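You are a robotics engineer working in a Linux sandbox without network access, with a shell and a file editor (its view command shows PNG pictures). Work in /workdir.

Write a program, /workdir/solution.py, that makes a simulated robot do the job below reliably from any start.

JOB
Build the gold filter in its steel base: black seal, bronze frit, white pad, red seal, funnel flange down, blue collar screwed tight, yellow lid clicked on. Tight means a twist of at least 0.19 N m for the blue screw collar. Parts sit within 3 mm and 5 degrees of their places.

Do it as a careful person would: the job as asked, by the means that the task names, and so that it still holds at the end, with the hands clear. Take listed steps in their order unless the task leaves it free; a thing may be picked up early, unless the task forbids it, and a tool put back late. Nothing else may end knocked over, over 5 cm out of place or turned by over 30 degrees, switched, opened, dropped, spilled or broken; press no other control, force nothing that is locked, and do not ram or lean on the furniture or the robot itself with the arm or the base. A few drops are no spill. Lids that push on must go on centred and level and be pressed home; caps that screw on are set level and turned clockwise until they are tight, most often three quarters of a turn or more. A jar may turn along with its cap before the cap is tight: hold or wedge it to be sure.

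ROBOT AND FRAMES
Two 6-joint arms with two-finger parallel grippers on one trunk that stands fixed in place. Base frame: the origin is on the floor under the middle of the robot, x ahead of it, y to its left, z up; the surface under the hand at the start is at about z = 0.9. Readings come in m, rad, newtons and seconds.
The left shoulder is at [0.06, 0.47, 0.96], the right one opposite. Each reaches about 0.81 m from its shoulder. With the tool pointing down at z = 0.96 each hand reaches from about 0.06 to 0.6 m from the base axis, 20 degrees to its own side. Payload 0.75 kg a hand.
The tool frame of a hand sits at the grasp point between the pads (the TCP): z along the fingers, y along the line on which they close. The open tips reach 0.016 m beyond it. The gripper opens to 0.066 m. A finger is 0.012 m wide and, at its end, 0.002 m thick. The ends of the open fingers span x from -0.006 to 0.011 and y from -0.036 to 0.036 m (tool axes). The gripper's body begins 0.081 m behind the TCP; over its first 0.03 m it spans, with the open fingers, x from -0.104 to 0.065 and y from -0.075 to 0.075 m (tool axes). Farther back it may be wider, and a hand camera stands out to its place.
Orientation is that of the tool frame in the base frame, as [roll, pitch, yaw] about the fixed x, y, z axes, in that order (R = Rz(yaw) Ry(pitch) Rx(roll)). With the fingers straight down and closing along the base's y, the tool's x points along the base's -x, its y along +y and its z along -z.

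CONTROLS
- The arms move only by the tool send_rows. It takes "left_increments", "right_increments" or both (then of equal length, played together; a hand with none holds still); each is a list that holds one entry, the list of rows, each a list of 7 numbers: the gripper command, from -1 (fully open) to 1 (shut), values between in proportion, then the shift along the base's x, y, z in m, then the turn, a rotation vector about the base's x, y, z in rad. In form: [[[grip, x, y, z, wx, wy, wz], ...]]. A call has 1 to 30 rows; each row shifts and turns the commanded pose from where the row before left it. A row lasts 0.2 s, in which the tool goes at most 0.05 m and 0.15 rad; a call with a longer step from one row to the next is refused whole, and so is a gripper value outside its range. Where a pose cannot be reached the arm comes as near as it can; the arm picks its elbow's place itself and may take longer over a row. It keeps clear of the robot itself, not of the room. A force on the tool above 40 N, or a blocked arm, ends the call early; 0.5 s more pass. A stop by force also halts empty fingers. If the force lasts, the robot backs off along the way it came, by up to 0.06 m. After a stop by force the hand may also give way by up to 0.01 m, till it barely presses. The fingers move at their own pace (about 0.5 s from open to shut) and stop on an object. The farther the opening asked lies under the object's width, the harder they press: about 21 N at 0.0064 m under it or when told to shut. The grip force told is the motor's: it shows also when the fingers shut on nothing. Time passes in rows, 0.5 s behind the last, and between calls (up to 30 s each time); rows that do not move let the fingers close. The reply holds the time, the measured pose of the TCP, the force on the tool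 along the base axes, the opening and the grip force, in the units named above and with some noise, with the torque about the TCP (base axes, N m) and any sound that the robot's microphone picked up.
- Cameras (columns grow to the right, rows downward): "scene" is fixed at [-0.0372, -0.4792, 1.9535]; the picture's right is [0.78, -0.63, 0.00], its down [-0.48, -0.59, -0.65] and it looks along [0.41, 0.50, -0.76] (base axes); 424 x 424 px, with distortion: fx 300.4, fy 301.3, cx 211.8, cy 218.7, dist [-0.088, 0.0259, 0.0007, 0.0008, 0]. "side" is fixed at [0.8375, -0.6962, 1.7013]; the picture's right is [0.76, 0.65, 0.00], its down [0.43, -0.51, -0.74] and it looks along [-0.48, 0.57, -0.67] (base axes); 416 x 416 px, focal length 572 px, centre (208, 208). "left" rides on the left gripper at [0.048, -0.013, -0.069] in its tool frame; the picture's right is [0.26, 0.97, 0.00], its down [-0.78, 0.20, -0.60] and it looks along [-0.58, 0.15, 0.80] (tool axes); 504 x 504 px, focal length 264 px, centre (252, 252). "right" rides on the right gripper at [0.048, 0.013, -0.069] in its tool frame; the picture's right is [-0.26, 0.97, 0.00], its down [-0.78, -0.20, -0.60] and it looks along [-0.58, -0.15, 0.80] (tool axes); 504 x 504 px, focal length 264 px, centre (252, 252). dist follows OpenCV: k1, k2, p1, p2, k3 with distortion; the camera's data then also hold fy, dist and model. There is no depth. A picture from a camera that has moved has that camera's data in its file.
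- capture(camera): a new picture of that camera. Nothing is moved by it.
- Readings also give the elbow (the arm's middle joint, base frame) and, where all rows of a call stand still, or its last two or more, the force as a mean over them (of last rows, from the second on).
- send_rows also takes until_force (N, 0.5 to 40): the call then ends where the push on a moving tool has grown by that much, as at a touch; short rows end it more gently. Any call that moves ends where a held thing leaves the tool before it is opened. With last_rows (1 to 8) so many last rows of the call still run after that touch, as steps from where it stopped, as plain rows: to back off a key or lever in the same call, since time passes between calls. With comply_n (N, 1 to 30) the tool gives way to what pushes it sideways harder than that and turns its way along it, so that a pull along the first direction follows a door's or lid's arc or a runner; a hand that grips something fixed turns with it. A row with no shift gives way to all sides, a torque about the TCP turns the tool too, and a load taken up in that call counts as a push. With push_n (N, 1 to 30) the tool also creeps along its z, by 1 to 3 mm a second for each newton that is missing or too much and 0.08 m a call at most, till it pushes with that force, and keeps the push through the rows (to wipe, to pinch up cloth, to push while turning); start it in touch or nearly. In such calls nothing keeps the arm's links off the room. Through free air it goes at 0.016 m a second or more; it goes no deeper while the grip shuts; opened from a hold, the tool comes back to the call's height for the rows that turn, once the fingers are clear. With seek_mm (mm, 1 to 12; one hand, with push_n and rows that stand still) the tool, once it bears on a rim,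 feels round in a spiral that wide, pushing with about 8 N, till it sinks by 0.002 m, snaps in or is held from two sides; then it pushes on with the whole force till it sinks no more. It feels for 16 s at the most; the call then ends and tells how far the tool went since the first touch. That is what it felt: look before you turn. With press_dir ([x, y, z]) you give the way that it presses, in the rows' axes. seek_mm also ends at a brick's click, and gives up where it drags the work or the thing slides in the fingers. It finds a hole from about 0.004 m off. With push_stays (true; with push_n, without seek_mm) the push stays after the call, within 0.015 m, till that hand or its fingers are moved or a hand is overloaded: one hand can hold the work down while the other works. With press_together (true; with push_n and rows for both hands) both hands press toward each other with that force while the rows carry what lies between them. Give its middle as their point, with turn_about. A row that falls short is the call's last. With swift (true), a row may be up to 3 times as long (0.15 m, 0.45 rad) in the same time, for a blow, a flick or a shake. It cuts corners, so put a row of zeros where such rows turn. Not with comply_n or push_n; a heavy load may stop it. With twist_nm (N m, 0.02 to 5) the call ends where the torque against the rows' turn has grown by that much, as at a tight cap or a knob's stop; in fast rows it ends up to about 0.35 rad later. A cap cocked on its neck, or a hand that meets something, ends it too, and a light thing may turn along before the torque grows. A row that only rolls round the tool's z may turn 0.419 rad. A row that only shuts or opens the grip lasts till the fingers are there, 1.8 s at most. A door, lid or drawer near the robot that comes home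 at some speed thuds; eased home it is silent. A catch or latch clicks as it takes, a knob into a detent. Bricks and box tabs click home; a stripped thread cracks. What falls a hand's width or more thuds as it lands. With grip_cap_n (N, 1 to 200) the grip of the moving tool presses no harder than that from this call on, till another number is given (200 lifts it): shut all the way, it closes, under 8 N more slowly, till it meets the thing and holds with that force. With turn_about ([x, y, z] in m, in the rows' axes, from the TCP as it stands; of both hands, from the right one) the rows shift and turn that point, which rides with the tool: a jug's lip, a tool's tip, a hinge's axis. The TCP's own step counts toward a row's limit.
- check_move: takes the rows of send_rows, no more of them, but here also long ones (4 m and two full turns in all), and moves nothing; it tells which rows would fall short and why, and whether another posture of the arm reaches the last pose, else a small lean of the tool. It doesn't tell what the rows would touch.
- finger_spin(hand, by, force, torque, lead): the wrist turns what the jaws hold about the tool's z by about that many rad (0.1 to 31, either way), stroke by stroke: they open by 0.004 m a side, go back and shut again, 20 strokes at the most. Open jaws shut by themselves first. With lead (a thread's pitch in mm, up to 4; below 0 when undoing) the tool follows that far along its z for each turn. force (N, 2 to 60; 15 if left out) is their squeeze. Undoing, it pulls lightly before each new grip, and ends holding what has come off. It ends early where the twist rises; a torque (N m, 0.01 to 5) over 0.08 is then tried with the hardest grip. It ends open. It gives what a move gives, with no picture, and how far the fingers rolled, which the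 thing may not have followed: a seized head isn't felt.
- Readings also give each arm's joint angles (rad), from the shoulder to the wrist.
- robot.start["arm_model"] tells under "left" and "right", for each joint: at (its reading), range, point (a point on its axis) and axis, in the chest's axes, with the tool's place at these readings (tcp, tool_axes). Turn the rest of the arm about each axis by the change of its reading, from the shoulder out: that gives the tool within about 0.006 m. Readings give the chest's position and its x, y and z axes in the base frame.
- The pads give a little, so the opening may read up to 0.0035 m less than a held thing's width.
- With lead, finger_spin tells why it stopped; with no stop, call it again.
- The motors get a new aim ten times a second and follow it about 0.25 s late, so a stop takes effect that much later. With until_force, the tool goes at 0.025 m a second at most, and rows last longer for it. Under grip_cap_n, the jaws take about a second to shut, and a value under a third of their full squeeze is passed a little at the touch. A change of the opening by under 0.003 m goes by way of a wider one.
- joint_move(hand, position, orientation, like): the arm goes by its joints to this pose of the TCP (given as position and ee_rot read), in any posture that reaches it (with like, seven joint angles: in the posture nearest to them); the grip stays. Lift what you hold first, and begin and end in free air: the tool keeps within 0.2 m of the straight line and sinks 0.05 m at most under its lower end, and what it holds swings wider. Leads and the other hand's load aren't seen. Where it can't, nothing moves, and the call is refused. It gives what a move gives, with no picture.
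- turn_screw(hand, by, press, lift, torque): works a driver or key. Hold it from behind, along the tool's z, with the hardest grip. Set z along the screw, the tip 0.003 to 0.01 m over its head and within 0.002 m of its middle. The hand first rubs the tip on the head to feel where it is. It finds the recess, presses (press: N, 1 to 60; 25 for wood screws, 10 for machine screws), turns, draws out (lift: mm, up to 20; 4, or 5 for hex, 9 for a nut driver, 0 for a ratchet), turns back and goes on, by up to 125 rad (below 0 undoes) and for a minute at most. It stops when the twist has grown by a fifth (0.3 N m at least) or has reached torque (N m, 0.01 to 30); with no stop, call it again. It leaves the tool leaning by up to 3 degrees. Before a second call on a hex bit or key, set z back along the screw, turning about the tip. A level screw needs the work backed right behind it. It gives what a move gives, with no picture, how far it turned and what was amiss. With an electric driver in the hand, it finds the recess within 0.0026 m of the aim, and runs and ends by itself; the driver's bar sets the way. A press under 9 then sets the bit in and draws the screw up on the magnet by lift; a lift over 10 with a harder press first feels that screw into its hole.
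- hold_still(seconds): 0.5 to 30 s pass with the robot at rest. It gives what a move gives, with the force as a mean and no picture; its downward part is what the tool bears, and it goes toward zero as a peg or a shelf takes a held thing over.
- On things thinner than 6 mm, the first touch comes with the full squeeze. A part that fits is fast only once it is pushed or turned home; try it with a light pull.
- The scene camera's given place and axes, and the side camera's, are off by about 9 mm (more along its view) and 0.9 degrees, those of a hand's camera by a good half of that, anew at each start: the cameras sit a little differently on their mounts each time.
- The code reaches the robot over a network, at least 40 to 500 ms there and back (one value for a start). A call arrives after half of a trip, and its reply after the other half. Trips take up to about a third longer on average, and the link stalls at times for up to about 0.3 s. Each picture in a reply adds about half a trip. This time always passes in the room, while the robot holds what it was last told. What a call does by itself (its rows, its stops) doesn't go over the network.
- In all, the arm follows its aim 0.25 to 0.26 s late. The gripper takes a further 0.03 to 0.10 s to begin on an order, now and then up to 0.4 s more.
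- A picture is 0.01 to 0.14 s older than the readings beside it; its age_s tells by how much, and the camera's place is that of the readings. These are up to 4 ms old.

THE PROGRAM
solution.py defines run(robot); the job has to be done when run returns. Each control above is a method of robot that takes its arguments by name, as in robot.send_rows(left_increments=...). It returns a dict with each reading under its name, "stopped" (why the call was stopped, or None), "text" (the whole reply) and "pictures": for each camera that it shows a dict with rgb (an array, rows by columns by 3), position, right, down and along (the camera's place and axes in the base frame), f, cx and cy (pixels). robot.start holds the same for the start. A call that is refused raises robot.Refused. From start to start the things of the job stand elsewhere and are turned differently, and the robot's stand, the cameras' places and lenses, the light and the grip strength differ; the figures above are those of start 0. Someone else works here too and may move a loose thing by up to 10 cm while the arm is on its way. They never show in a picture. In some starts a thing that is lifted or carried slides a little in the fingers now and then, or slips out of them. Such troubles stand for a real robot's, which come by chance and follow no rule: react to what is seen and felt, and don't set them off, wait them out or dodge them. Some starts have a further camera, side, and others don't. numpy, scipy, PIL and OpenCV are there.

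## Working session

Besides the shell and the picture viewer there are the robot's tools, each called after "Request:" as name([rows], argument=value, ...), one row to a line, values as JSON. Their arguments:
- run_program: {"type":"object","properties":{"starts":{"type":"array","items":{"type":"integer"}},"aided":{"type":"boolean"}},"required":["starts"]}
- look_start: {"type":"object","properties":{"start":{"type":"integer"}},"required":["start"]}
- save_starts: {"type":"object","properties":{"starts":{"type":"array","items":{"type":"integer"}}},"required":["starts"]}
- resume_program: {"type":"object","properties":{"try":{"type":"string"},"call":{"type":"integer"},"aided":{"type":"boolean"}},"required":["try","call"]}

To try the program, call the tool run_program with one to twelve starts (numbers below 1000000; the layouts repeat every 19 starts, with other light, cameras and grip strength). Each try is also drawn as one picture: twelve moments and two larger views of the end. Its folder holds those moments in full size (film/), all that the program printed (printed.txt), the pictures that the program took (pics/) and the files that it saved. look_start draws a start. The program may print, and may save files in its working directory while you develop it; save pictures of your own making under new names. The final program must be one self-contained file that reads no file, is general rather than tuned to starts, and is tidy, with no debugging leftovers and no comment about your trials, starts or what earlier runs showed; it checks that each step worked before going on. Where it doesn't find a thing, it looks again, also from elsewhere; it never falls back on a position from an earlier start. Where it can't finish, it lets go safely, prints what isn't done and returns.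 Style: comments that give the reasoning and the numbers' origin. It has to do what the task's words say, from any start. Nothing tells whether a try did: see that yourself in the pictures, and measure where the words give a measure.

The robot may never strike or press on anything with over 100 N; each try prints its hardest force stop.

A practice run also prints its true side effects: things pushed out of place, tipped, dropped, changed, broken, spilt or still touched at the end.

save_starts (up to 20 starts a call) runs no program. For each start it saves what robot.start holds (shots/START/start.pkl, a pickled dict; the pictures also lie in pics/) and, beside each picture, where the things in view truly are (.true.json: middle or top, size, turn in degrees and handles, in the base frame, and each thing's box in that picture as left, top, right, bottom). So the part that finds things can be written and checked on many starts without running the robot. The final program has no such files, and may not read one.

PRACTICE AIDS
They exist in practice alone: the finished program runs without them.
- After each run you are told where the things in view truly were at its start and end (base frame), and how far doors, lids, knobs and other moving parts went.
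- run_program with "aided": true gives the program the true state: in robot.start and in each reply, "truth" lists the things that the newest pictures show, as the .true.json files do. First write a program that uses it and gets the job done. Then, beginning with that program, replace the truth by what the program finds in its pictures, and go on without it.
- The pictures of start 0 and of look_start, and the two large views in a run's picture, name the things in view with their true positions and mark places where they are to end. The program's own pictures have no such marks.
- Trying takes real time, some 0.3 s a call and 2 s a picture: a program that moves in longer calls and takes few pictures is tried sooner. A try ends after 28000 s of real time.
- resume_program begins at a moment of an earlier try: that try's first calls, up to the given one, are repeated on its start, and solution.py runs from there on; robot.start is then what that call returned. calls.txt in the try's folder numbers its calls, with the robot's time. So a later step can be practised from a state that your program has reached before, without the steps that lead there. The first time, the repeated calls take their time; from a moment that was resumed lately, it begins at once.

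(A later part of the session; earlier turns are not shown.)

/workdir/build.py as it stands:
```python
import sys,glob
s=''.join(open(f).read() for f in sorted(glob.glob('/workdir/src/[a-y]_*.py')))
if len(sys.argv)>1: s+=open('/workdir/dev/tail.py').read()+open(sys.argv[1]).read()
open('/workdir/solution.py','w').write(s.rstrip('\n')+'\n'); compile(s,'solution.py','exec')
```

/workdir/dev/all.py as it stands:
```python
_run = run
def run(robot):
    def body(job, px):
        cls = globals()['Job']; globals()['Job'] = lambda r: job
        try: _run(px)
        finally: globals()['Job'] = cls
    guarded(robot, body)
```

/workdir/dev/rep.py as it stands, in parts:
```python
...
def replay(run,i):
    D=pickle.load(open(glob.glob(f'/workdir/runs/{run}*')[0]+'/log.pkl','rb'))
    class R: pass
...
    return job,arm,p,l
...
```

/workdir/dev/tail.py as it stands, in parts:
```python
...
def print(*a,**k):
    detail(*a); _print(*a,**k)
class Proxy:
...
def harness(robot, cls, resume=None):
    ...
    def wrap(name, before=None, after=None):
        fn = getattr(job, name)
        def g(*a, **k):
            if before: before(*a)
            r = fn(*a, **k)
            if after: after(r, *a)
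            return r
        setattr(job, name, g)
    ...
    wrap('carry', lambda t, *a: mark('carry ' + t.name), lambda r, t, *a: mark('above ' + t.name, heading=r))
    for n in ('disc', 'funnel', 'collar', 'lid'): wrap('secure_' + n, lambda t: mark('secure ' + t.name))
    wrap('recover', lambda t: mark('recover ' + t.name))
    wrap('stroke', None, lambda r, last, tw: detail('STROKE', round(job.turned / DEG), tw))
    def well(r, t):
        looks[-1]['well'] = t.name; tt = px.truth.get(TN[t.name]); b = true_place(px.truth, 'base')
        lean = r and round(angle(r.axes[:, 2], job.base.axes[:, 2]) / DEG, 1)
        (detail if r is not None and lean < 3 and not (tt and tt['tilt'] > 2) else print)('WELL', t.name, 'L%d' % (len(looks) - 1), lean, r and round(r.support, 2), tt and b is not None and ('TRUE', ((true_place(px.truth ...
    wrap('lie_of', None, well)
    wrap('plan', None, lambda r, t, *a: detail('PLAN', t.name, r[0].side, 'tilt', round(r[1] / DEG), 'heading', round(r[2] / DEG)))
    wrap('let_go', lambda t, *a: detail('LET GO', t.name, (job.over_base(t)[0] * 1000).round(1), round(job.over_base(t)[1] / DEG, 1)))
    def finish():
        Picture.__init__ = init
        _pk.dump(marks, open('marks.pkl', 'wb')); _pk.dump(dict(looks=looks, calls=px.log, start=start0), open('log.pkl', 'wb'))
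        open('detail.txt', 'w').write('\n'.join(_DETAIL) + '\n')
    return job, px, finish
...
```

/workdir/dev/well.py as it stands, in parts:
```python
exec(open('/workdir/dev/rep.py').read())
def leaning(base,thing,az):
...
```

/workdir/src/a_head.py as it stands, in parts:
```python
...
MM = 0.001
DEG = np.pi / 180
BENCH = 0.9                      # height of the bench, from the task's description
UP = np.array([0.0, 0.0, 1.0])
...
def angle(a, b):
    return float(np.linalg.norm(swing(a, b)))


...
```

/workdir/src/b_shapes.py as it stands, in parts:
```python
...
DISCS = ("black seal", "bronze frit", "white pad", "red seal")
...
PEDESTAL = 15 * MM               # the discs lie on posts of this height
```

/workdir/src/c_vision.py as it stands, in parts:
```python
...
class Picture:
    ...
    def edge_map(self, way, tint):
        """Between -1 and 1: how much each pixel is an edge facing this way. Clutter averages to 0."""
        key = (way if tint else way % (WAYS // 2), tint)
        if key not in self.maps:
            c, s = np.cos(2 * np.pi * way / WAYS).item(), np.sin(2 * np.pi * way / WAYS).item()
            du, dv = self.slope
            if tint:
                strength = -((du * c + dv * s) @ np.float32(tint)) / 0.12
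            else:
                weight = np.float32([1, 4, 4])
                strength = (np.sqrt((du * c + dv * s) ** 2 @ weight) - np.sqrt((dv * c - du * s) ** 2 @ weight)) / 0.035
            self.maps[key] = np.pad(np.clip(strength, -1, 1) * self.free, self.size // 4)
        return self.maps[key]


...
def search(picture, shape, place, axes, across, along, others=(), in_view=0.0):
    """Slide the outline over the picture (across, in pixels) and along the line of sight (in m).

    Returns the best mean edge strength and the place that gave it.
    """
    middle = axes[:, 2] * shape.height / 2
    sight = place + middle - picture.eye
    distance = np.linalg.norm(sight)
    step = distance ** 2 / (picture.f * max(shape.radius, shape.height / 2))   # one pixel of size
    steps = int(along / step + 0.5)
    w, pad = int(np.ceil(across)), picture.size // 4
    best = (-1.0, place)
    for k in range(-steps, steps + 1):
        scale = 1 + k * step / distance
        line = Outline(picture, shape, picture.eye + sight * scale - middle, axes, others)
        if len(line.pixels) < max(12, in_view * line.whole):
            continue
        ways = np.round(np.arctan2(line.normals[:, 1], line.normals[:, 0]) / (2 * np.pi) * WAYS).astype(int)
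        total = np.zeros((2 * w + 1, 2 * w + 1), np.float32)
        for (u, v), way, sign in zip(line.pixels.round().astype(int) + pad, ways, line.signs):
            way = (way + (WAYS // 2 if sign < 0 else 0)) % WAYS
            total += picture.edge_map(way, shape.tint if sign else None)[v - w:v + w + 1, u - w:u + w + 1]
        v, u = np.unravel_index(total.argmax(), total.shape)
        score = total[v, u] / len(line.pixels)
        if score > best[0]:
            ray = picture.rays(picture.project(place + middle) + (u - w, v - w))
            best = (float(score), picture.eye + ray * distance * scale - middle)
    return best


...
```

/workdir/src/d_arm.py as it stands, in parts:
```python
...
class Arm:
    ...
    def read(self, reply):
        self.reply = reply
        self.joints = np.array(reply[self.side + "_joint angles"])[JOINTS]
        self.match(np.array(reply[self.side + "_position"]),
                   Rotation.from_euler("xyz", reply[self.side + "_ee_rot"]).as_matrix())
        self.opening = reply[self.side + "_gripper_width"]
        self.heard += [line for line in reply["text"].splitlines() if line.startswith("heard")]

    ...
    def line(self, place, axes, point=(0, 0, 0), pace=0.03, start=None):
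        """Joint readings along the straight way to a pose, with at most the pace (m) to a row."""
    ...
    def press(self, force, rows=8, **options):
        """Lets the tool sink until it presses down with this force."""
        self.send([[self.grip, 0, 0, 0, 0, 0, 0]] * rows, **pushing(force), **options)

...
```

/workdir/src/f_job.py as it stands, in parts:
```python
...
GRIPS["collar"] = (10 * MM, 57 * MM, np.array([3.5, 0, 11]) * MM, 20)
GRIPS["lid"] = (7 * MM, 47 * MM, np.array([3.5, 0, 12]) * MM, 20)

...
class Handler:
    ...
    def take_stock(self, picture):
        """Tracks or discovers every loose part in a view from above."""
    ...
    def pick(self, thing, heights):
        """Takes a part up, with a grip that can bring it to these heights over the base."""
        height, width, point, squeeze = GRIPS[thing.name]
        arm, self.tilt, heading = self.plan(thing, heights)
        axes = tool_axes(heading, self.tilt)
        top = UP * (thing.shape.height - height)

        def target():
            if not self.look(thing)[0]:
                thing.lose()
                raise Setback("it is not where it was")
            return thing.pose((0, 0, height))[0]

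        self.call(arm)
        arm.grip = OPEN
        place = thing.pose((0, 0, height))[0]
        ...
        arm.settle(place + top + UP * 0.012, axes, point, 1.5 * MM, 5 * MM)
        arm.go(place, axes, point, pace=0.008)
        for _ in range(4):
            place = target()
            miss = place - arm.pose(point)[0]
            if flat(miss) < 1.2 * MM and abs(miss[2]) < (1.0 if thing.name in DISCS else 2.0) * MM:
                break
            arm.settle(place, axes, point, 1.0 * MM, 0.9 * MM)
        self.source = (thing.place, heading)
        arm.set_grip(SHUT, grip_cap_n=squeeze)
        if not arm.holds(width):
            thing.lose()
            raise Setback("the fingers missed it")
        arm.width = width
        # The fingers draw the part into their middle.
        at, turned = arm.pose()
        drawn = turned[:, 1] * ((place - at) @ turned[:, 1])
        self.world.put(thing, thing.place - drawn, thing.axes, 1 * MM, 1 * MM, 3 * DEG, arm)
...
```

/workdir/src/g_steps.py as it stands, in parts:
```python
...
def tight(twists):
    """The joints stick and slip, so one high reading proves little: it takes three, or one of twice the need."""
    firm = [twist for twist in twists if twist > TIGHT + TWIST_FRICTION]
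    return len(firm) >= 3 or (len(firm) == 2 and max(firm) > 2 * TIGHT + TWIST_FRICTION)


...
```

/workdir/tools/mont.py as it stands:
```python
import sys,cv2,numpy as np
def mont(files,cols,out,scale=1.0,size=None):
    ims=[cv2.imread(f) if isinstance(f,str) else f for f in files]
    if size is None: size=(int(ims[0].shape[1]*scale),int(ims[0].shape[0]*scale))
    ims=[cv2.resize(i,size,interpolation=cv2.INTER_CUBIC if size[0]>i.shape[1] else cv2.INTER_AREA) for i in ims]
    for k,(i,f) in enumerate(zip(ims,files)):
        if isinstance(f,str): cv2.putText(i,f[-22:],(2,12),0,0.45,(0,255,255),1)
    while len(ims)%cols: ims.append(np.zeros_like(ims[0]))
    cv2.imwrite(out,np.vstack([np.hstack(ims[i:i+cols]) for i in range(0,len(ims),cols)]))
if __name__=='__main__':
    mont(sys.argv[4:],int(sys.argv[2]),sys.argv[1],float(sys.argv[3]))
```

```bash
cd /workdir && sed -n 640,725p runs/030_start11/detail.txt | cut -c1-200
```

```text
  [432] L97 r collar      view 0.42 sup 0.98 surp 0.8 [ 0.  -0.1  0.3] [-0.1 -0.2] over [-0.2 -0.3 51.2] 0.6 TRUE [-0.  0. 50.] tilt 0
  [432] L97 r lid         view 0.76 sup 0.87 surp 1.7 [ 0.1 -0.   0.1] [-0.2 -0.8] over [ -0.2   2.  151.5] 0.6 TRUE [ -0.   2. 151.] tilt 1
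  [432] L97 r lid         view 0.76 sup 0.87 surp 0.1 [ 0.1 -0.   0.2] [-0.2 -1. ] over [ -0.2   2.  151.5] 0.6 TRUE [ -0.   2. 151.] tilt 1
   [433] send_rows r 3  p [0.4144, -0.0184, 1.0398] F [6.1, 7.3, 2.4] Mz -0.04 w 0.0459
   [434] send_rows r 6  p [0.4126, -0.0193, 1.048] F [3.4, 4.8, -0.2] Mz 0.02 w 0.0459
  [435] L98 r base        view 0.53 sup 0.79 surp 0.3 [ 0.1 -0.1 -0.3] [-0.1  0. ]  TRUE [0.424, -0.025, 0.93] yaw -95.0 tilt 0
  [435] L98 r funnel      view 0.43 sup 0.77 surp 0.7 [-0.   0.1  0.2] [ 0. -0.] over [-0.4 -0.1 57.2] 0.1 TRUE [-0.  0. 56.] tilt 0
  [435] L98 r collar      view 0.49 sup 0.97 surp 0.6 [-0.1 -0.1  0.2] [-0.  -0.1] over [-0.1 -0.4 51.4] 0.5 TRUE [-0.  0. 50.] tilt 0
  [435] L98 r lid         view 0.74 sup 0.87 surp 0.9 [-0.   0.1 -0.1] [0.2 0.3] over [ -0.9  -0.5 130.7] 0.6 TRUE [ -1.  -1. 130.] tilt 0
  [435] L98 r lid         view 0.77 sup 0.89 surp 0.1 [ 0.   0.2 -0.3] [0.5 0.4] over [ -0.9  -0.5 130.7] 0.6 TRUE [ -1.  -1. 130.] tilt 0
MARK 'above lid' call 435 t 796.3 {'heading': np.float64(0.9004862324855342)}
   [436] send_rows r 2  p [0.414, -0.0193, 1.0416] F [6.3, 8.2, 2.0] Mz 0.0 w 0.0459
   [437] send_rows r 5  p [0.4121, -0.0193, 1.038] F [1.8, 2.1, 1.5] Mz 0.0 w 0.0459
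  [438] L99 r base        view 0.56 sup 0.64 surp 0.7 [0.4 0.1 0.3] [-0. -0.]  TRUE [0.424, -0.025, 0.93] yaw -95.0 tilt 0
  [438] L99 r funnel      view 0.28 sup 0.79 surp 1.0 [-0.2 -0.   0. ] [ 0.1 -0. ] over [-0.4 -0.1 57.2] 0.1 TRUE [-0.  0. 56.] tilt 0
  [438] L99 r collar      view 0.49 sup 1.00 surp 0.9 [-0.1 -0.1 -0.1] [-0. -0.] over [-0.2 -0.4 51.5] 0.5 TRUE [-0.  0. 50.] tilt 0
  [438] L99 r lid         view 0.76 sup 0.87 surp 0.5 [-0.  0. -0.] [0.1 0.2] over [ -1.   -0.4 120.3] 0.1 TRUE [ -1.   0. 120.] tilt 0
  [438] L99 r lid         view 0.77 sup 0.89 surp 0.1 [-0.  0. -0.] [0.1 0.4] over [ -1.   -0.4 120.3] 0.1 TRUE [ -1.   0. 120.] tilt 0
   [439] send_rows r 5  p [0.4124, -0.0196, 1.0363] F [1.4, 2.1, 0.8] Mz 0.0 w 0.0459
   [440] send_rows r 5  p [0.4111, -0.0197, 1.0376] F [-4.0, -4.3, -3.2] Mz 0.04 w 0.0459
   [441] send_rows r 5  p [0.4125, -0.0184, 1.0397] F [2.3, 2.5, 2.1] Mz 0.01 w 0.0459
   [442] send_rows r 5  p [0.4121, -0.0195, 1.0395] F [-0.6, -0.6, 0.1] Mz 0.03 w 0.0459
  [443] L100 r base        view 0.56 sup 0.70 surp 0.8 [0.1 0.2 0. ] [-0.  0.]  TRUE [0.424, -0.025, 0.93] yaw -95.0 tilt 0
  [443] L100 r funnel      view 0.33 sup 0.76 surp 3.0 [-0.1  0.1 -0.4] [ 0.4 -0.3] over [-0.4 -0.1 57.2] 0.1 TRUE [-0.  0. 56.] tilt 0
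  [443] L100 r collar      view 0.49 sup 1.00 surp 0.5 [-0.1 -0.  -0. ] [-0.  0.] over [-0.2 -0.5 51.5] 0.4 TRUE [-0.  0. 50.] tilt 0
  [443] L100 r lid         view 0.74 sup 0.89 surp 0.2 [-0. -0.  0.] [-0.   0.1] over [ -0.8  -0.6 121.5] 0.3 TRUE [ -1.  -1. 121.] tilt 1
  [443] L100 r lid         view 0.77 sup 0.90 surp 0.0 [-0.1 -0.   0. ] [0.1 0.2] over [ -0.8  -0.6 121.5] 0.3 TRUE [ -1.  -1. 121.] tilt 1
   [444] send_rows r 5  p [0.4126, -0.0193, 1.0396] F [0.1, -0.2, 0.1] Mz 0.0 w 0.0459
   [445] send_rows r 5  p [0.4117, -0.0202, 1.0383] F [-0.9, -1.5, -0.6] Mz 0.0 w 0.0459
   [446] send_rows r 5  p [0.412, -0.0183, 1.0389] F [1.1, 3.1, 2.2] Mz 0.01 w 0.0459
   [447] send_rows r 5  p [0.4122, -0.0195, 1.0397] F [0.2, 1.0, 0.5] Mz -0.01 w 0.0459
  [448] L101 r base        view 0.56 sup 0.66 surp 0.7 [ 0.  -0.2 -0. ] [-0.1  0. ]  TRUE [0.424, -0.025, 0.93] yaw -95.0 tilt 0
  [448] L101 r funnel      view 0.32 sup 0.80 surp 2.0 [-0.1 -0.  -0.2] [ 0.3 -0.2] over [-0.4 -0.1 57.2] 0.1 TRUE [-0.  0. 56.] tilt 0
  [448] L101 r collar      view 0.49 sup 1.00 surp 0.8 [-0.1 -0.1  0. ] [-0. -0.] over [-0.2 -0.5 51.5] 0.4 TRUE [-0.  0. 50.] tilt 0
  [448] L101 r lid         view 0.74 sup 0.89 surp 0.1 [-0.  0. -0.] [-0. -0.] over [ -1.   -0.6 121.9] 0.4 TRUE [ -1.  -1. 121.] tilt 0
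  [448] L101 r lid         view 0.77 sup 0.89 surp 0.0 [ 0.  0. -0.] [-0.  -0.1] over [ -1.   -0.6 121.9] 0.4 TRUE [ -1.  -1. 121.] tilt 0
   [449] send_rows r 5  p [0.4127, -0.0196, 1.0397] F [-0.5, 0.7, 1.4] Mz 0.0 w 0.0459
   [450] send_rows r 5  p [0.4121, -0.0196, 1.0405] F [-0.2, 0.6, 1.4] Mz 0.0 w 0.0459
   [451] send_rows r 5  p [0.412, -0.0181, 1.0371] F [3.5, 5.4, 0.5] Mz 0.01 w 0.0459
   [452] send_rows r 5  p [0.4113, -0.0205, 1.0366] F [0.4, 2.3, -0.6] Mz 0.03 w 0.0459
   [453] send_rows r 5  p [0.4114, -0.0206, 1.0382] F [1.9, 3.0, -0.1] Mz 0.02 w 0.0459
   [454] send_rows r 5  p [0.411, -0.0199, 1.0388] F [1.6, 2.8, -1.4] Mz 0.03 w 0.0459
  [455] L102 r base        view 0.57 sup 0.72 surp 0.2 [-0.  -0.1 -0. ] [-0. -0.]  TRUE [0.424, -0.025, 0.93] yaw -95.0 tilt 0
  [455] L102 r funnel      view 0.26 sup 0.76 surp 1.3 [0.1 0.2 0.3] [0.1 0. ] over [-0.4 -0.1 57.2] 0.1 TRUE [-0.  0. 56.] tilt 0
  [455] L102 r collar      view 0.49 sup 0.95 surp 0.4 [ 0.   0.1 -0. ] [0. 0.] over [-0.3 -0.5 51.5] 0.4 TRUE [-0.  0. 50.] tilt 0
  [455] L102 r lid         view 0.74 sup 0.87 surp 0.1 [ 0. -0. -0.] [-0. -0.] over [ -1.9  -0.8 121.1] 0.2 TRUE [ -2.  -1. 120.] tilt 0
  [455] L102 r lid         view 0.77 sup 0.89 surp 0.0 [-0. -0.  0.] [0. 0.] over [ -1.9  -0.8 121.1] 0.2 TRUE [ -2.  -1. 120.] tilt 0
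   [456] send_rows r 5  p [0.4126, -0.0202, 1.0402] F [0.8, 0.7, -0.8] Mz 0.04 w 0.0459
   [457] send_rows r 5  p [0.412, -0.0194, 1.0411] F [2.2, 2.3, -1.0] Mz -0.02 w 0.0459
   [458] send_rows r 5  p [0.4124, -0.0197, 1.043] F [-0.7, -1.5, 0.0] Mz 0.01 w 0.0459
   [459] send_rows r 5  p [0.4116, -0.0198, 1.0394] F [-1.6, -1.4, -0.1] Mz -0.02 w 0.0459
  [460] L103 r base        view 0.55 sup 0.60 surp 0.3 [ 0.1 -0.  -0. ] [-0. -0.]  TRUE [0.424, -0.025, 0.93] yaw -95.0 tilt 0
  [460] L103 r funnel      view 0.26 sup 0.88 surp 0.5 [0.  0.1 0.1] [0.1 0. ] over [-0.4 -0.1 57.2] 0.1 TRUE [-0.  0. 56.] tilt 0
  [460] L103 r collar      view 0.49 sup 0.99 surp 0.2 [ 0. -0. -0.] [-0.  0.] over [-0.3 -0.5 51.5] 0.4 TRUE [-0.  0. 50.] tilt 0
  [460] L103 r lid         view 0.74 sup 0.90 surp 0.2 [-0. -0.  0.] [0. 0.] over [ -1.2  -0.6 121.3] 0.1 TRUE [ -1.  -1. 121.] tilt 1
  [460] L103 r lid         view 0.74 sup 0.90 surp 0.0 [-0. -0.  0.] [0. 0.] over [ -1.2  -0.6 121.3] 0.1 TRUE [ -1.  -1. 121.] tilt 1
   [461] send_rows r 5  p [0.4115, -0.0198, 1.0345] F [4.1, 5.4, 6.1] Mz -0.01 w 0.0459
  [462] L104 r base        view 0.55 sup 0.76 surp 0.6 [-0.1 -0.2 -0.2] [-0.1  0. ]  TRUE [0.424, -0.025, 0.93] yaw -95.0 tilt 0
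  [462] L104 r funnel      view 0.26 sup 0.78 surp 2.5 [0.3 0.1 0.4] [0.2 0.2] over [-0.4 -0.1 57.2] 0.1 TRUE [-0.  0. 56.] tilt 1
  [462] L104 r collar      view 0.49 sup 0.96 surp 0.5 [-0.   0.1 -0.1] [-0.  0.] over [-0.3 -0.5 51.5] 0.4 TRUE [-0.  0. 50.] tilt 0
  [462] L104 r lid         view 0.77 sup 0.85 surp 0.1 [-0.  0. -0.] [0. 0.] over [ -1.2  -0.4 116.5] 0.5 TRUE [ -1.  -1. 116.] tilt 1
  [462] L104 r lid         view 0.77 sup 0.88 surp 0.0 [-0.  0. -0.] [ 0.1 -0. ] over [ -1.2  -0.4 116.5] 0.5 TRUE [ -1.  -1. 116.] tilt 1
   [463] send_rows r 5 {'push_n': 5} p [0.412, -0.0197, 1.0345] F [3.3, 4.8, 8.5] Mz -0.02 w 0.0459
  [464] L105 r base        view 0.55 sup 0.71 surp 1.0 [-0.1 -0.3 -0.2] [-0. -0.]  TRUE [0.424, -0.025, 0.93] yaw -95.0 tilt 0
  [464] L105 r funnel      view 0.26 sup 0.80 surp 2.4 [0.3 0.1 0.3] [0.2 0.2] over [-0.4 -0.1 57.2] 0.1 TRUE [ 1.  0. 56.] tilt 1
  [464] L105 r collar      view 0.49 sup 0.97 surp 1.2 [-0.2  0.  -0.2] [-0. -0.] over [-0.3 -0.5 51.4] 0.3 TRUE [-0.  0. 50.] tilt 0
  [464] L105 r lid         view 0.74 sup 0.87 surp 0.2 [ 0. -0.  0.] [-0.2 -0.1] over [ -0.8  -0.3 116.4] 0.9 TRUE [ -1.  -1. 116.] tilt 1
  [464] L105 r lid         view 0.74 sup 0.87 surp 0.0 [ 0. -0.  0.] [-0.1 -0.2] over [ -0.8  -0.3 116.4] 0.9 TRUE [ -1.  -1. 116.] tilt 1
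   [465] send_rows r 5 {'push_n': 8, 'seek_mm': 2.5} p [0.4117, -0.0203, 1.0255] F [0.4, 0.8, 4.3] Mz 0.01 w 0.0459 heard: snap stopped in row 5 (right hand): it sank and bears again, or is held from 
  [466] L106 r base        view 0.55 sup 0.74 surp 0.4 [ 0.1  0.2 -0. ] [ 0.  -0.1]  TRUE [0.424, -0.025, 0.93] yaw -95.0 tilt 0
  [466] L106 r funnel      view 0.23 sup 0.72 surp 2.4 [-0.  -0.5 -0.1] [ 0.1 -0. ] over [-0.4 -0.1 57.2] 0.1 TRUE [-0. -1. 56.] tilt 1
  [466] L106 r collar      view 0.49 sup 0.96 surp 1.8 [-0.1  0.4 -0.1] [-0. -0.] over [-0.3 -0.5 51.4] 0.3 TRUE [-0.  0. 50.] tilt 0
  [466] L106 r lid         view 0.72 sup 0.88 surp 2.8 [-0.1 -0.2  1. ] [-2.2  1. ] over [ -0.5  -0.1 107.8] 2.8 TRUE [ -1.  -1. 108.] tilt 1
  [466] L106 r lid         view 0.72 sup 0.93 surp 0.6 [-0.3 -0.5  1.3] [-2.7  0.9] over [ -0.5  -0.1 107.8] 2.8 TRUE [ -1.  -1. 108.] tilt 1
   [467] send_rows r 8 {'push_n': 12} p [0.4129, -0.0186, 1.0253] F [2.3, 3.3, 12.2] Mz 0.0 w 0.0458
LET GO lid [  2.2   2.  108.5] 2.7
   [468] send_rows r 1  p [0.4114, -0.0206, 1.0171] F [0.6, -0.5, 2.2] Mz -0.01 w 0.0658
MARK 'secure lid' call 468 t 857.1 {}
   [469] send_rows r 7  p [0.4061, -0.0281, 1.0517] F [0.7, 0.4, -1.4] Mz 0.01 w 0.0658
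  [470] L107 r base        view 0.56 sup 0.81 surp 0.5 [-0.1 -0.1 -0.3] [-0.1 -0. ]  TRUE [0.424, -0.025, 0.93] yaw -95.0 tilt 0
  [470] L107 r funnel      view 0.17 sup 0.86 surp 2.8 [ 0.5 -0.   0.6] [0.1 0.1] over [-0.4 -0.1 57.2] 0.1 TRUE [ 1.  0. 56.] tilt 0
  [470] L107 r collar      view 0.50 sup 0.97 surp 1.9 [-0.3  0.1 -0.3] [-0.  -0.1] over [-0.3 -0.4 51.4] 0.3 TRUE [-0.  0. 50.] tilt 0
  [470] L107 r lid         view 1.00 sup 0.97 surp 1.3 [0.7 0.6 0.4] [-0.2  0.6] over [  0.   0. 108.] 0.0 TRUE [  1.   0. 108.] tilt 0
   [471] send_rows r 1  p [0.406, -0.0281, 1.0529] F [1.7, 0.0, -3.2] Mz 0.0 w 0.0658
   [472] send_rows r 3  p [0.4061, -0.0289, 1.0794] F [-4.4, -6.1, -2.7] Mz 0.01 w 0.0658
   [473] send_rows r 14  p [0.2468, -0.3844, 1.1516] F [1.3, 2.0, 1.4] Mz -0.02 w 0.0658
```

```bash
cd /workdir && cat dev/rep.py dev/plans.py | head -90; ls dev tools
```

```text
exec(open('/workdir/dev/load.py').read())
exec(open('/workdir/dev/tail.py').read())
def replay(run,i):
    D=pickle.load(open(glob.glob(f'/workdir/runs/{run}*')[0]+'/log.pkl','rb'))
    class R: pass
    r=R(); r.start=D['start']; job=Job(r); l=D['looks'][i]; restore(job,l['state'])
    arm=getattr(job,l['side']); p=Picture(dict(rgb=cv2.imdecode(l['jpg'],1),**l['cam']),l['joints'],l['opening']); job.world.prepare(arm,p); job.arm=arm; job.picture=p
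    return job,arm,p,l
def showfit(job,p,l,th,f,size=600,box=None):
    L=Outline(p,th.shape,f.place,f.axes,job.world.others(th))
    off,found=p.nearest_edges(L.pixels,L.normals,1.5,L.signs,th.shape.tint)
    ok=found&(abs(off)<0.9)
    return draw(cv2.imdecode(l['jpg'],1),[L.pixels[~ok],L.pixels[ok]],size=size,box=box,text=f'{th.name} {f.support:.2f} {f.in_view:.2f}')
exec(open('/workdir/dev/load.py').read())
for s in range(19):
    class R: pass
    r=R(); r.start=pickle.load(open(f'shots/{s}/start.pkl','rb')); job=Job(r); job.arm=job.left
    T={}
    for f in glob.glob(f'/workdir/shots/{s}/pics/*.true.json'):
        for t in json.load(open(f))['things']: T[t['name']]=t
    lay=layout(s)
    for n,c in lay.items(): job.world.put(job.things[n],c,np.eye(3),0,0,0)
    wb=T.get('waste bottle',{}).get('centre'); sw=T.get('hood light switch',{}).get('centre')
    if sw: job.post=np.array(sw[:2])+(0.014,-0.05)
    out=[]
    for n in SEATS:
        th=job.things[n]
        if not th.known: out.append(n+' ?'); continue
        lo,en=WAYS_IN[n]; t=time.time(); arm,tilt,h=job.plan(th,(lo,en+.02)); job.arm=arm
        height,_,point,_=GRIPS[n]; ax=tool_axes(h,tilt); pl=th.pose((0,0,height))[0]
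        out.append('%s %s%d/%d c%d'%(n[:3],arm.side[0],round(tilt/DEG),round((h-arm.heading(pl))/DEG),job.clearance(pl-ax@point,ax,[th])*1000))
        job.world.put(th,*job.base.pose((0,0,SEATS[n])),0,0,0,job.base)
    print(s,job.post,' | '.join(out),'%.1fs'%(time.time()-t),wb)
dev:
__pycache__
all.py
bias.py
bias2.py
bias3.py
fing.py
geo.py
helpers.py
hs.py
lib0.py
load.py
met.py
mz.py
plans.py
post.py
post2.py
rep.py
slide.py
tail.py
well.py
x1.py
x2.py
x3.py
x4.py
x5.py
x6.py
x7.py
x8.py
x9.py
y1.py
y2.py
y3.py
y4.py
z1.py

tools:
mont.py
show.py
table.py
```

```bash
cd /workdir && cat > dev/mem.py <<'E'
exec(open('/workdir/dev/rep.py').read())
import resource
job,arm,p,l=replay('030_start11',1)
print('rss before',resource.getrusage(0).ru_maxrss/1e3)
for t in job.things.values(): t.known=False
t=time.time(); job.take_stock(p); print(time.time()-t,len(p.maps),sum(m.nbytes for m in p.maps.values())/1e6)
print('rss',resource.getrusage(0).ru_maxrss/1e3, [t.name for t in job.things.values() if t.known])
E
python dev/mem.py; cat dev/load.py | head -30
```

```text
rss before 159.744
1.1576523780822754 88 201.180672
rss 332.148 ['funnel', 'collar']
import sys,glob,pickle,json,time
sys.path[:0]=['/workdir/dev','/workdir/tools']
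for _f in sorted(glob.glob('/workdir/src/[a-y]_*.py')): exec(compile(open(_f).read(),_f,'exec'))
from mont import mont
np.set_printoptions(precision=4,suppress=True,linewidth=200)
def rpy(a): return Rotation.from_euler('xyz',a).as_matrix()
def draw(rgb,pts,box=None,size=500,mask=None,text=''):
    pts=[p for p in pts if len(p)]
    if box is None:
        allp=np.vstack(pts); lo=allp.min(0)-10; hi=allp.max(0)+10; w=max(hi-lo); c=(lo+hi)/2
    else: c=np.array(box[:2]); w=box[2]
    k=size/w; M=np.array([[k,0,size/2-k*c[0]],[0,k,size/2-k*c[1]]])
    im=np.ascontiguousarray(rgb[:,:,::-1]).astype(np.uint8)
    if mask is not None: im[mask==0,1]=im[mask==0,1]//2+40
    im=cv2.warpAffine(im,M,(size,size),flags=cv2.INTER_CUBIC)
    C=[(0,0,255),(0,255,0),(255,0,255),(255,255,0),(0,255,255),(255,0,0),(0,128,255),(255,255,255)]
    for j,p in enumerate(pts):
        for u in p: cv2.circle(im,tuple((np.round((u*k+M[:,2])*8)).astype(int).tolist()),8,C[j%len(C)],-1,cv2.LINE_AA,3)
    cv2.putText(im,text,(3,14),0,.45,(0,0,0),3); cv2.putText(im,text,(3,14),0,.45,(0,255,255),1)
    return im
TN={"base":"steel filter base","black seal":"black seal","bronze frit":"bronze frit","white pad":"white filter pad","red seal":"red seal","funnel":"clear filter funnel","collar":"blue screw collar","lid":"yellow funnel lid"}
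def layout(s):
    T={}
    for f in glob.glob(f'/workdir/shots/{s%19}/pics/*.true.json'):
        for t in json.load(open(f))['things']: T[t['name']]=t
    o={}
    for k,n in TN.items():
        if n not in T: continue
        t=T[n]; c=np.array(t['centre']); c[2]=t['foot_top_z'][0]
        if k=='base': y=np.radians(t['yaw']); c[:2]-=0.011*np.array([-np.sin(y),np.cos(y)])
```

```bash
cd /workdir && python - <<'E'
import re
def sub(f,a,b):
    s=open(f).read(); assert s.count(a)==1,(f,a,s.count(a)); open(f,'w').write(s.replace(a,b))
sub('src/c_vision.py','"""Between -1 and 1: how much each pixel is an edge facing this way. Clutter averages to 0."""','"""Between -100 and 100: how much each pixel is an edge facing this way. Clutter averages to 0."""')
sub('src/c_vision.py','np.pad(np.clip(strength, -1, 1) * self.free, self.size // 4)','np.pad((np.clip(strength, -1, 1) * 100 * self.free).round().astype(np.int8), self.size // 4)')
sub('src/c_vision.py','total = np.zeros((2 * w + 1, 2 * w + 1), np.float32)','total = np.zeros((2 * w + 1, 2 * w + 1), np.int32)')
sub('src/c_vision.py','score = total[v, u] / len(line.pixels)','score = total[v, u] / len(line.pixels) / 100')
sub('src/c_vision.py','Returns the best mean edge strength and the place that gave it.','Returns the best mean edge strength (1 at most) and the place that gave it.')
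sub('src/f_job.py','GRIPS["lid"] = (7 * MM, 47 * MM, np.array([3.5, 0, 12]) * MM, 20)','GRIPS["lid"] = (8 * MM, 47 * MM, np.array([4.5, 0, 12.5]) * MM, 20)\nTIP_CORNER = np.array([7, 0, 16]) * MM       # the lowest part of a tilted fingertip')
sub('src/f_job.py','''        top = UP * (thing.shape.height - height)

''','''        fallen = thing.name in DISCS and abs(thing.place[2] - BENCH - PEDESTAL) > 4 * MM
        if fallen:
            point = TIP_CORNER
        top = UP * (thing.shape.height - height)

''')
sub('src/f_job.py','''        self.source = (thing.place, heading)
''','''        if fallen:
            # Off its post, a disc leaves no room under it: the tips have to rest on what it lies on.
            arm.press(2, 2)
        self.source = (thing.place, heading)
''')
sub('src/g_steps.py','''"""The joints stick and slip, so one high reading proves little: it takes three, or one of twice the need."""''','''"""The joints stick and slip, so one high reading proves little: it takes three, or two if one is twice the need."""''')
sub('dev/tail.py','''    wrap('lie_of', None, well)
''','''    wrap('lie_of', None, well)
    was = {}
    def slid(r, t):
        d = (t.place - was['p']) * 1000; a = angle(t.axes[:, 2], was['a']) / DEG
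        if (np.linalg.norm(d) > 2.5 or a > 6) and was['sd'] < 0.9: print('SLID', t.name, 'call', px.n, d.round(1), round(a))
    wrap('check_hold', lambda t: was.update(p=t.place.copy(), a=t.axes[:, 2].copy(), sd=np.sqrt(job.world.P[t.index[0], t.index[0]]) * 1000), slid)
''')
E
python dev/mem.py; python build.py dev/all.py
```

```text
rss before 160.004
1.0679070949554443 88 50.295168
rss 187.092 ['funnel', 'collar']
```

Request:
run_program(starts=[12,32,15,46,29,30,31,33], aided=true)

```text
start 12: the program ran to its end; ended at 682 s after 442 calls; force stops 0; side effects: none; picture: runs/031_start12/film.png
truly, at the start (base frame, m): steel filter base middle [0.346, -0.078, 0.93], turned -89.0 degrees; black seal middle [0.286, 0.114, 0.916], turned -121.0 degrees; bronze frit middle [0.347, 0.077, 0.917], turned -121.0 degrees; white filter pad middle [0.324, 0.176, 0.916], turned -121.0 degrees; red seal middle [0.385, 0.138, 0.916], turned -121.0 degrees; clear filter funnel middle [0.467, 0.078, 0.93], turned 81.0 degrees; blue screw collar middle [0.423, -0.202, 0.91], turned 124.0 degrees; yellow funnel lid middle [0.478, -0.109, 0.906], turned -3.0 degrees; disc rest middle [0.336, 0.126, 0.907], turned -121.0 degrees; waste bottle cap middle [0.665, 0.065, 1.064], turned -90.0 degrees; waste bottle middle [0.665, 0.065, 0.986], turned -90.0 degrees; memory module middle [0.612, -0.295, 0.905], turned -85.0 degrees
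truly, at the end (base frame, m): steel filter base middle [0.343, -0.081, 0.93], turned -96.0 degrees; black seal middle [0.333, -0.079, 0.945], turned -121.0 degrees; bronze frit middle [0.332, -0.08, 0.949], turned -136.0 degrees; white filter pad middle [0.331, -0.08, 0.952], turned -149.0 degrees; red seal middle [0.332, -0.08, 0.955], turned -151.0 degrees; clear filter funnel middle [0.332, -0.08, 0.986], turned 46.0 degrees; blue screw collar middle [0.332, -0.08, 0.96], turned 111.0 degrees; yellow funnel lid middle [0.332, -0.08, 1.014], turned 12.0 degrees; hood light switch middle [0.459, 0.3, 1.3], turned to 14.0 degrees (shut -14.0, open 14.0); disc rest middle [0.336, 0.126, 0.907], turned -121.0 degrees; memory module middle [0.612, -0.295, 0.905], turned -85.0 degrees
truly, parts that move: left waste cupboard door turns from 0 (shut) to 108 (open) degrees: 0 at the start, 0 to 0 on the way, 0 at the end; hood light switch turns from -14 (shut) to 14 (open) degrees: 14 at the start, 14 to 14 on the way, 14 at the end
SLID black seal call 27 [0.2 0.2 2.7] 5
WELL black seal L13 3.3 0.61 ('TRUE', array([-0.,  1., 43.]), 0)
SLID collar call 229 [-2.  -0.1 -1.6] 11
SLID collar call 231 [ 0.9  0.1 -4.3] 7
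collar: turned by 739 degrees, twist 0.70 N m
cpu 21

start 32: the simulator could not run this start; take another

start 15: the program ran to its end; ended at 523 s after 357 calls; force stops 0; side effects: none; picture: runs/031_start15/film.png
truly, at the start (base frame, m): steel filter base middle [0.389, -0.08, 0.93], turned -121.0 degrees; black seal middle [0.341, 0.088, 0.916], turned -84.0 degrees; bronze frit middle [0.413, 0.096, 0.917], turned -84.0 degrees; white filter pad middle [0.333, 0.16, 0.916], turned -84.0 degrees; red seal middle [0.405, 0.168, 0.916], turned -84.0 degrees; clear filter funnel middle [0.378, -0.212, 0.93], turned 13.0 degrees; blue screw collar middle [0.521, -0.216, 0.91], turned 57.0 degrees; yellow funnel lid middle [0.499, 0.057, 0.906], turned -87.0 degrees; disc rest middle [0.373, 0.128, 0.907], turned -84.0 degrees
truly, at the end (base frame, m): steel filter base middle [0.385, -0.086, 0.93], turned -129.0 degrees; black seal middle [0.377, -0.079, 0.945], turned -103.0 degrees; bronze frit middle [0.377, -0.078, 0.949], turned -105.0 degrees; white filter pad middle [0.377, -0.079, 0.952], turned -99.0 degrees; red seal middle [0.376, -0.079, 0.955], turned -108.0 degrees; clear filter funnel middle [0.377, -0.079, 0.986], turned 21.0 degrees; blue screw collar middle [0.377, -0.079, 0.96], turned 59.0 degrees; yellow funnel lid middle [0.377, -0.079, 1.014], turned -105.0 degrees; disc rest middle [0.373, 0.128, 0.907], turned -84.0 degrees
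truly, parts that move: left waste cupboard door turns from 0 (shut) to 108 (open) degrees: 0 at the start, 0 to 0 on the way, 0 at the end
collar: turned by 742 degrees, twist 0.63 N m
cpu 19

start 46: the program ran to its end; ended at 589 s after 346 calls; force stops 0; side effects: none; picture: runs/031_start46/film.png
truly, at the start (base frame, m): steel filter base middle [0.359, -0.029, 0.93], turned 107.0 degrees; black seal middle [0.346, 0.1, 0.916], turned -84.0 degrees; bronze frit middle [0.418, 0.108, 0.917], turned -84.0 degrees; white filter pad middle [0.339, 0.172, 0.916], turned -84.0 degrees; red seal middle [0.41, 0.179, 0.916], turned -84.0 degrees; clear filter funnel middle [0.323, -0.151, 0.93], turned -70.0 degrees; blue screw collar middle [0.497, -0.009, 0.91], turned -102.0 degrees; yellow funnel lid middle [0.36, -0.275, 0.906], turned -141.0 degrees; disc rest middle [0.378, 0.14, 0.907], turned -84.0 degrees; waste bottle cap middle [0.715, 0.065, 1.064], turned -90.0 degrees; waste bottle middle [0.715, 0.065, 0.986], turned -90.0 degrees
truly, at the end (base frame, m): steel filter base middle [0.353, -0.034, 0.93], turned 100.0 degrees; white filter pad middle [0.364, -0.032, 0.952], turned -101.0 degrees; red seal middle [0.364, -0.032, 0.955], turned -108.0 degrees; clear filter funnel middle [0.364, -0.032, 0.986], turned -72.0 degrees; blue screw collar middle [0.364, -0.032, 0.96], turned -137.0 degrees; yellow funnel lid middle [0.364, -0.032, 1.014], turned -117.0 degrees; disc rest middle [0.378, 0.14, 0.907], turned -84.0 degrees
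truly, parts that move: left waste cupboard door turns from 0 (shut) to 108 (open) degrees: 0 at the start, 0 to 0 on the way, 0 at the end; right waste cupboard door turns from 0 (shut) to 108 (open) degrees: 0 at the start, 0 to 0 on the way, 0 at the end
collar: turned by 743 degrees, twist 0.64 N m
cpu 22

start 29: the program ran to its end; ended at 725 s after 428 calls; force stops 0; side effects: none; picture: runs/031_start29/film.png
truly, at the start (base frame, m): steel filter base middle [0.341, -0.081, 0.93], turned -80.0 degrees; black seal middle [0.365, 0.062, 0.916], turned -97.0 degrees; bronze frit middle [0.436, 0.053, 0.917], turned -97.0 degrees; white filter pad middle [0.374, 0.134, 0.916], turned -97.0 degrees; red seal middle [0.446, 0.124, 0.916], turned -97.0 degrees; clear filter funnel middle [0.281, -0.21, 0.93], turned -19.0 degrees; blue screw collar middle [0.312, -0.305, 0.91], turned 135.0 degrees; yellow funnel lid middle [0.41, -0.193, 0.906], turned -63.0 degrees; disc rest middle [0.405, 0.093, 0.907], turned -97.0 degrees; hood light switch middle [0.459, 0.25, 1.3], turned to 14.0 degrees (shut -14.0, open 14.0); waste bottle cap middle [0.665, 0.015, 1.064], turned -90.0 degrees; memory module middle [0.612, -0.345, 0.905], turned -85.0 degrees; waste bottle middle [0.665, 0.015, 0.986], turned -90.0 degrees; wash bottle middle [0.676, 0.125, 1.005], turned -30.0 degrees; intake tray middle [0.645, -0.35, 0.916], turned -86.0 degrees; memory module middle [0.646, -0.352, 0.905], turned -87.0 degrees
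truly, at the end (base frame, m): steel filter base middle [0.337, -0.083, 0.93], turned -82.0 degrees; black seal middle [0.325, -0.085, 0.945], turned -105.0 degrees; bronze frit middle [0.326, -0.085, 0.949], turned -95.0 degrees; white filter pad middle [0.327, -0.085, 0.952], turned -121.0 degrees; red seal middle [0.326, -0.084, 0.955], turned -174.0 degrees; clear filter funnel middle [0.326, -0.085, 0.986], turned -18.0 degrees; blue screw collar middle [0.326, -0.085, 0.96], turned 154.0 degrees; yellow funnel lid middle [0.326, -0.085, 1.014], turned -46.0 degrees; hood light switch middle [0.459, 0.25, 1.3], turned to 14.0 degrees (shut -14.0, open 14.0); disc rest middle [0.405, 0.093, 0.907], turned -97.0 degrees; memory module middle [0.612, -0.345, 0.905], turned -85.0 degrees
truly, parts that move: hood light switch turns from -14 (shut) to 14 (open) degrees: 14 at the start, 14 to 14 on the way, 14 at the end; left waste cupboard door turns from 0 (shut) to 108 (open) degrees: 0 at the start, 0 to 0 on the way, 0 at the end
bronze frit: it is not seen in the fingers; trying again
bronze frit: it slipped out of the fingers; trying again
collar: turned by 721 degrees, twist 0.57 N m
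cpu 22

start 30: the program ran to its end; ended at 611 s after 410 calls; force stops 0; side effects: none; picture: runs/031_start30/film.png
truly, at the start (base frame, m): steel filter base middle [0.427, -0.023, 0.93], turned -87.0 degrees; black seal middle [0.404, 0.131, 0.916], turned -100.0 degrees; bronze frit middle [0.475, 0.118, 0.917], turned -100.0 degrees; white filter pad middle [0.417, 0.201, 0.916], turned -100.0 degrees; red seal middle [0.488, 0.189, 0.916], turned -100.0 degrees; clear filter funnel middle [0.407, -0.136, 0.93], turned -14.0 degrees; blue screw collar middle [0.517, -0.169, 0.91], turned -89.0 degrees; yellow funnel lid middle [0.417, -0.33, 0.906], turned 110.0 degrees; disc rest middle [0.446, 0.16, 0.907], turned -100.0 degrees; hood light switch middle [0.559, 0.3, 1.3], turned to 14.0 degrees (shut -14.0, open 14.0)
truly, at the end (base frame, m): steel filter base middle [0.428, -0.031, 0.93], turned -97.0 degrees; black seal middle [0.417, -0.029, 0.945], turned -106.0 degrees; bronze frit middle [0.417, -0.03, 0.949], turned -109.0 degrees; white filter pad middle [0.417, -0.029, 0.952], turned -127.0 degrees; red seal middle [0.417, -0.03, 0.955], turned -131.0 degrees; clear filter funnel middle [0.417, -0.029, 0.986], turned -14.0 degrees; blue screw collar middle [0.417, -0.03, 0.96], turned -103.0 degrees; yellow funnel lid middle [0.417, -0.029, 1.014], turned 133.0 degrees; hood light switch middle [0.559, 0.3, 1.3], turned to 14.0 degrees (shut -14.0, open 14.0); disc rest middle [0.446, 0.16, 0.907], turned -100.0 degrees
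truly, parts that move: hood light switch turns from -14 (shut) to 14 (open) degrees: 14 at the start, 14 to 14 on the way, 14 at the end; left waste cupboard door turns from 0 (shut) to 108 (open) degrees: 0 at the start, 0 to 0 on the way, 0 at the end
SLID bronze frit call 60 [ 1.1 -0.   2.4] 0
collar: turned by 745 degrees, twist 0.53 N m
cpu 20

start 31: the program ran to its end; ended at 575 s after 388 calls; force stops 0; side effects: none; picture: runs/031_start31/film.png
truly, at the start (base frame, m): steel filter base middle [0.346, -0.078, 0.93], turned -89.0 degrees; black seal middle [0.286, 0.115, 0.916], turned -121.0 degrees; bronze frit middle [0.347, 0.077, 0.917], turned -121.0 degrees; white filter pad middle [0.324, 0.176, 0.916], turned -121.0 degrees; red seal middle [0.385, 0.138, 0.916], turned -121.0 degrees; clear filter funnel middle [0.467, 0.078, 0.93], turned 81.0 degrees; blue screw collar middle [0.423, -0.202, 0.91], turned 124.0 degrees; yellow funnel lid middle [0.478, -0.109, 0.906], turned -3.0 degrees; disc rest middle [0.335, 0.126, 0.907], turned -121.0 degrees; memory module middle [0.612, -0.295, 0.905], turned -85.0 degrees; waste bottle cap middle [0.665, 0.065, 1.064], turned -90.0 degrees; intake tray middle [0.645, -0.3, 0.916], turned -86.0 degrees; memory module middle [0.646, -0.302, 0.905], turned -87.0 degrees; waste bottle middle [0.665, 0.065, 0.986], turned -90.0 degrees; laptop memory module middle [0.678, -0.255, 0.905], turned -86.0 degrees; short stir bar middle [0.674, -0.085, 0.908], turned -82.0 degrees
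truly, at the end (base frame, m): steel filter base middle [0.346, -0.078, 0.93], turned -90.0 degrees; bronze frit middle [0.335, -0.077, 0.949], turned -133.0 degrees; white filter pad middle [0.335, -0.078, 0.952], turned -147.0 degrees; red seal middle [0.335, -0.078, 0.955], turned -148.0 degrees; clear filter funnel middle [0.335, -0.077, 0.986], turned 49.0 degrees; blue screw collar middle [0.335, -0.078, 0.96], turned 121.0 degrees; yellow funnel lid middle [0.335, -0.077, 1.014], turned 12.0 degrees; disc rest middle [0.336, 0.127, 0.907], turned -121.0 degrees; memory module middle [0.612, -0.295, 0.905], turned -85.0 degrees
truly, parts that move: left waste cupboard door turns from 0 (shut) to 108 (open) degrees: 0 at the start, 0 to 0 on the way, 0 at the end
SLID bronze frit call 63 [1.  0.  2.3] 0
SLID collar call 222 [ 0.8  0.4 -2.5] 4
SLID collar call 224 [ 1.6 -0.1 -3.3] 7
collar: turned by 732 degrees, twist 0.42 N m
cpu 18

start 33: the program ran to its end; ended at 640 s after 356 calls; force stops 0; side effects: none; picture: runs/031_start33/film.png
truly, at the start (base frame, m): steel filter base middle [0.377, -0.102, 0.93], turned 14.0 degrees; black seal middle [0.346, 0.041, 0.916], turned -97.0 degrees; bronze frit middle [0.418, 0.032, 0.917], turned -97.0 degrees; white filter pad middle [0.355, 0.112, 0.916], turned -97.0 degrees; red seal middle [0.427, 0.103, 0.916], turned -97.0 degrees; clear filter funnel middle [0.304, -0.321, 0.93], turned -153.0 degrees; blue screw collar middle [0.313, -0.233, 0.91], turned -104.0 degrees; yellow funnel lid middle [0.498, -0.24, 0.906], turned 41.0 degrees; disc rest middle [0.386, 0.072, 0.907], turned -97.0 degrees; hood light switch middle [0.459, 0.25, 1.3], turned to 14.0 degrees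 (shut -14.0, open 14.0); waste bottle cap middle [0.665, 0.015, 1.064], turned -90.0 degrees; waste bottle middle [0.665, 0.015, 0.986], turned -90.0 degrees; wash bottle middle [0.676, 0.124, 1.005], turned -30.0 degrees; memory module middle [0.612, -0.345, 0.905], turned -85.0 degrees
truly, at the end (base frame, m): steel filter base middle [0.379, -0.102, 0.93], turned 11.0 degrees; black seal middle [0.382, -0.113, 0.945], turned -114.0 degrees; bronze frit middle [0.381, -0.113, 0.949], turned -107.0 degrees; white filter pad middle [0.381, -0.113, 0.952], turned -113.0 degrees; red seal middle [0.382, -0.113, 0.955], turned -107.0 degrees; clear filter funnel middle [0.382, -0.113, 0.986], turned -137.0 degrees; blue screw collar middle [0.381, -0.113, 0.96], turned -93.0 degrees; yellow funnel lid middle [0.382, -0.113, 1.014], turned 60.0 degrees; hood light switch middle [0.459, 0.25, 1.3], turned to 14.0 degrees (shut -14.0, open 14.0); disc rest middle [0.386, 0.072, 0.907], turned -97.0 degrees
truly, parts that move: hood light switch turns from -14 (shut) to 14 (open) degrees: 14 at the start, 14 to 14 on the way, 14 at the end; left waste cupboard door turns from 0 (shut) to 108 (open) degrees: 0 at the start, 0 to 0 on the way, 0 at the end
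SLID funnel call 158 [ 0.4 -0.1  2.9] 1
SLID collar call 224 [ 0.8  0.4 -2.4] 4
collar: turned by 730 degrees, twist 0.56 N m
cpu 18
```

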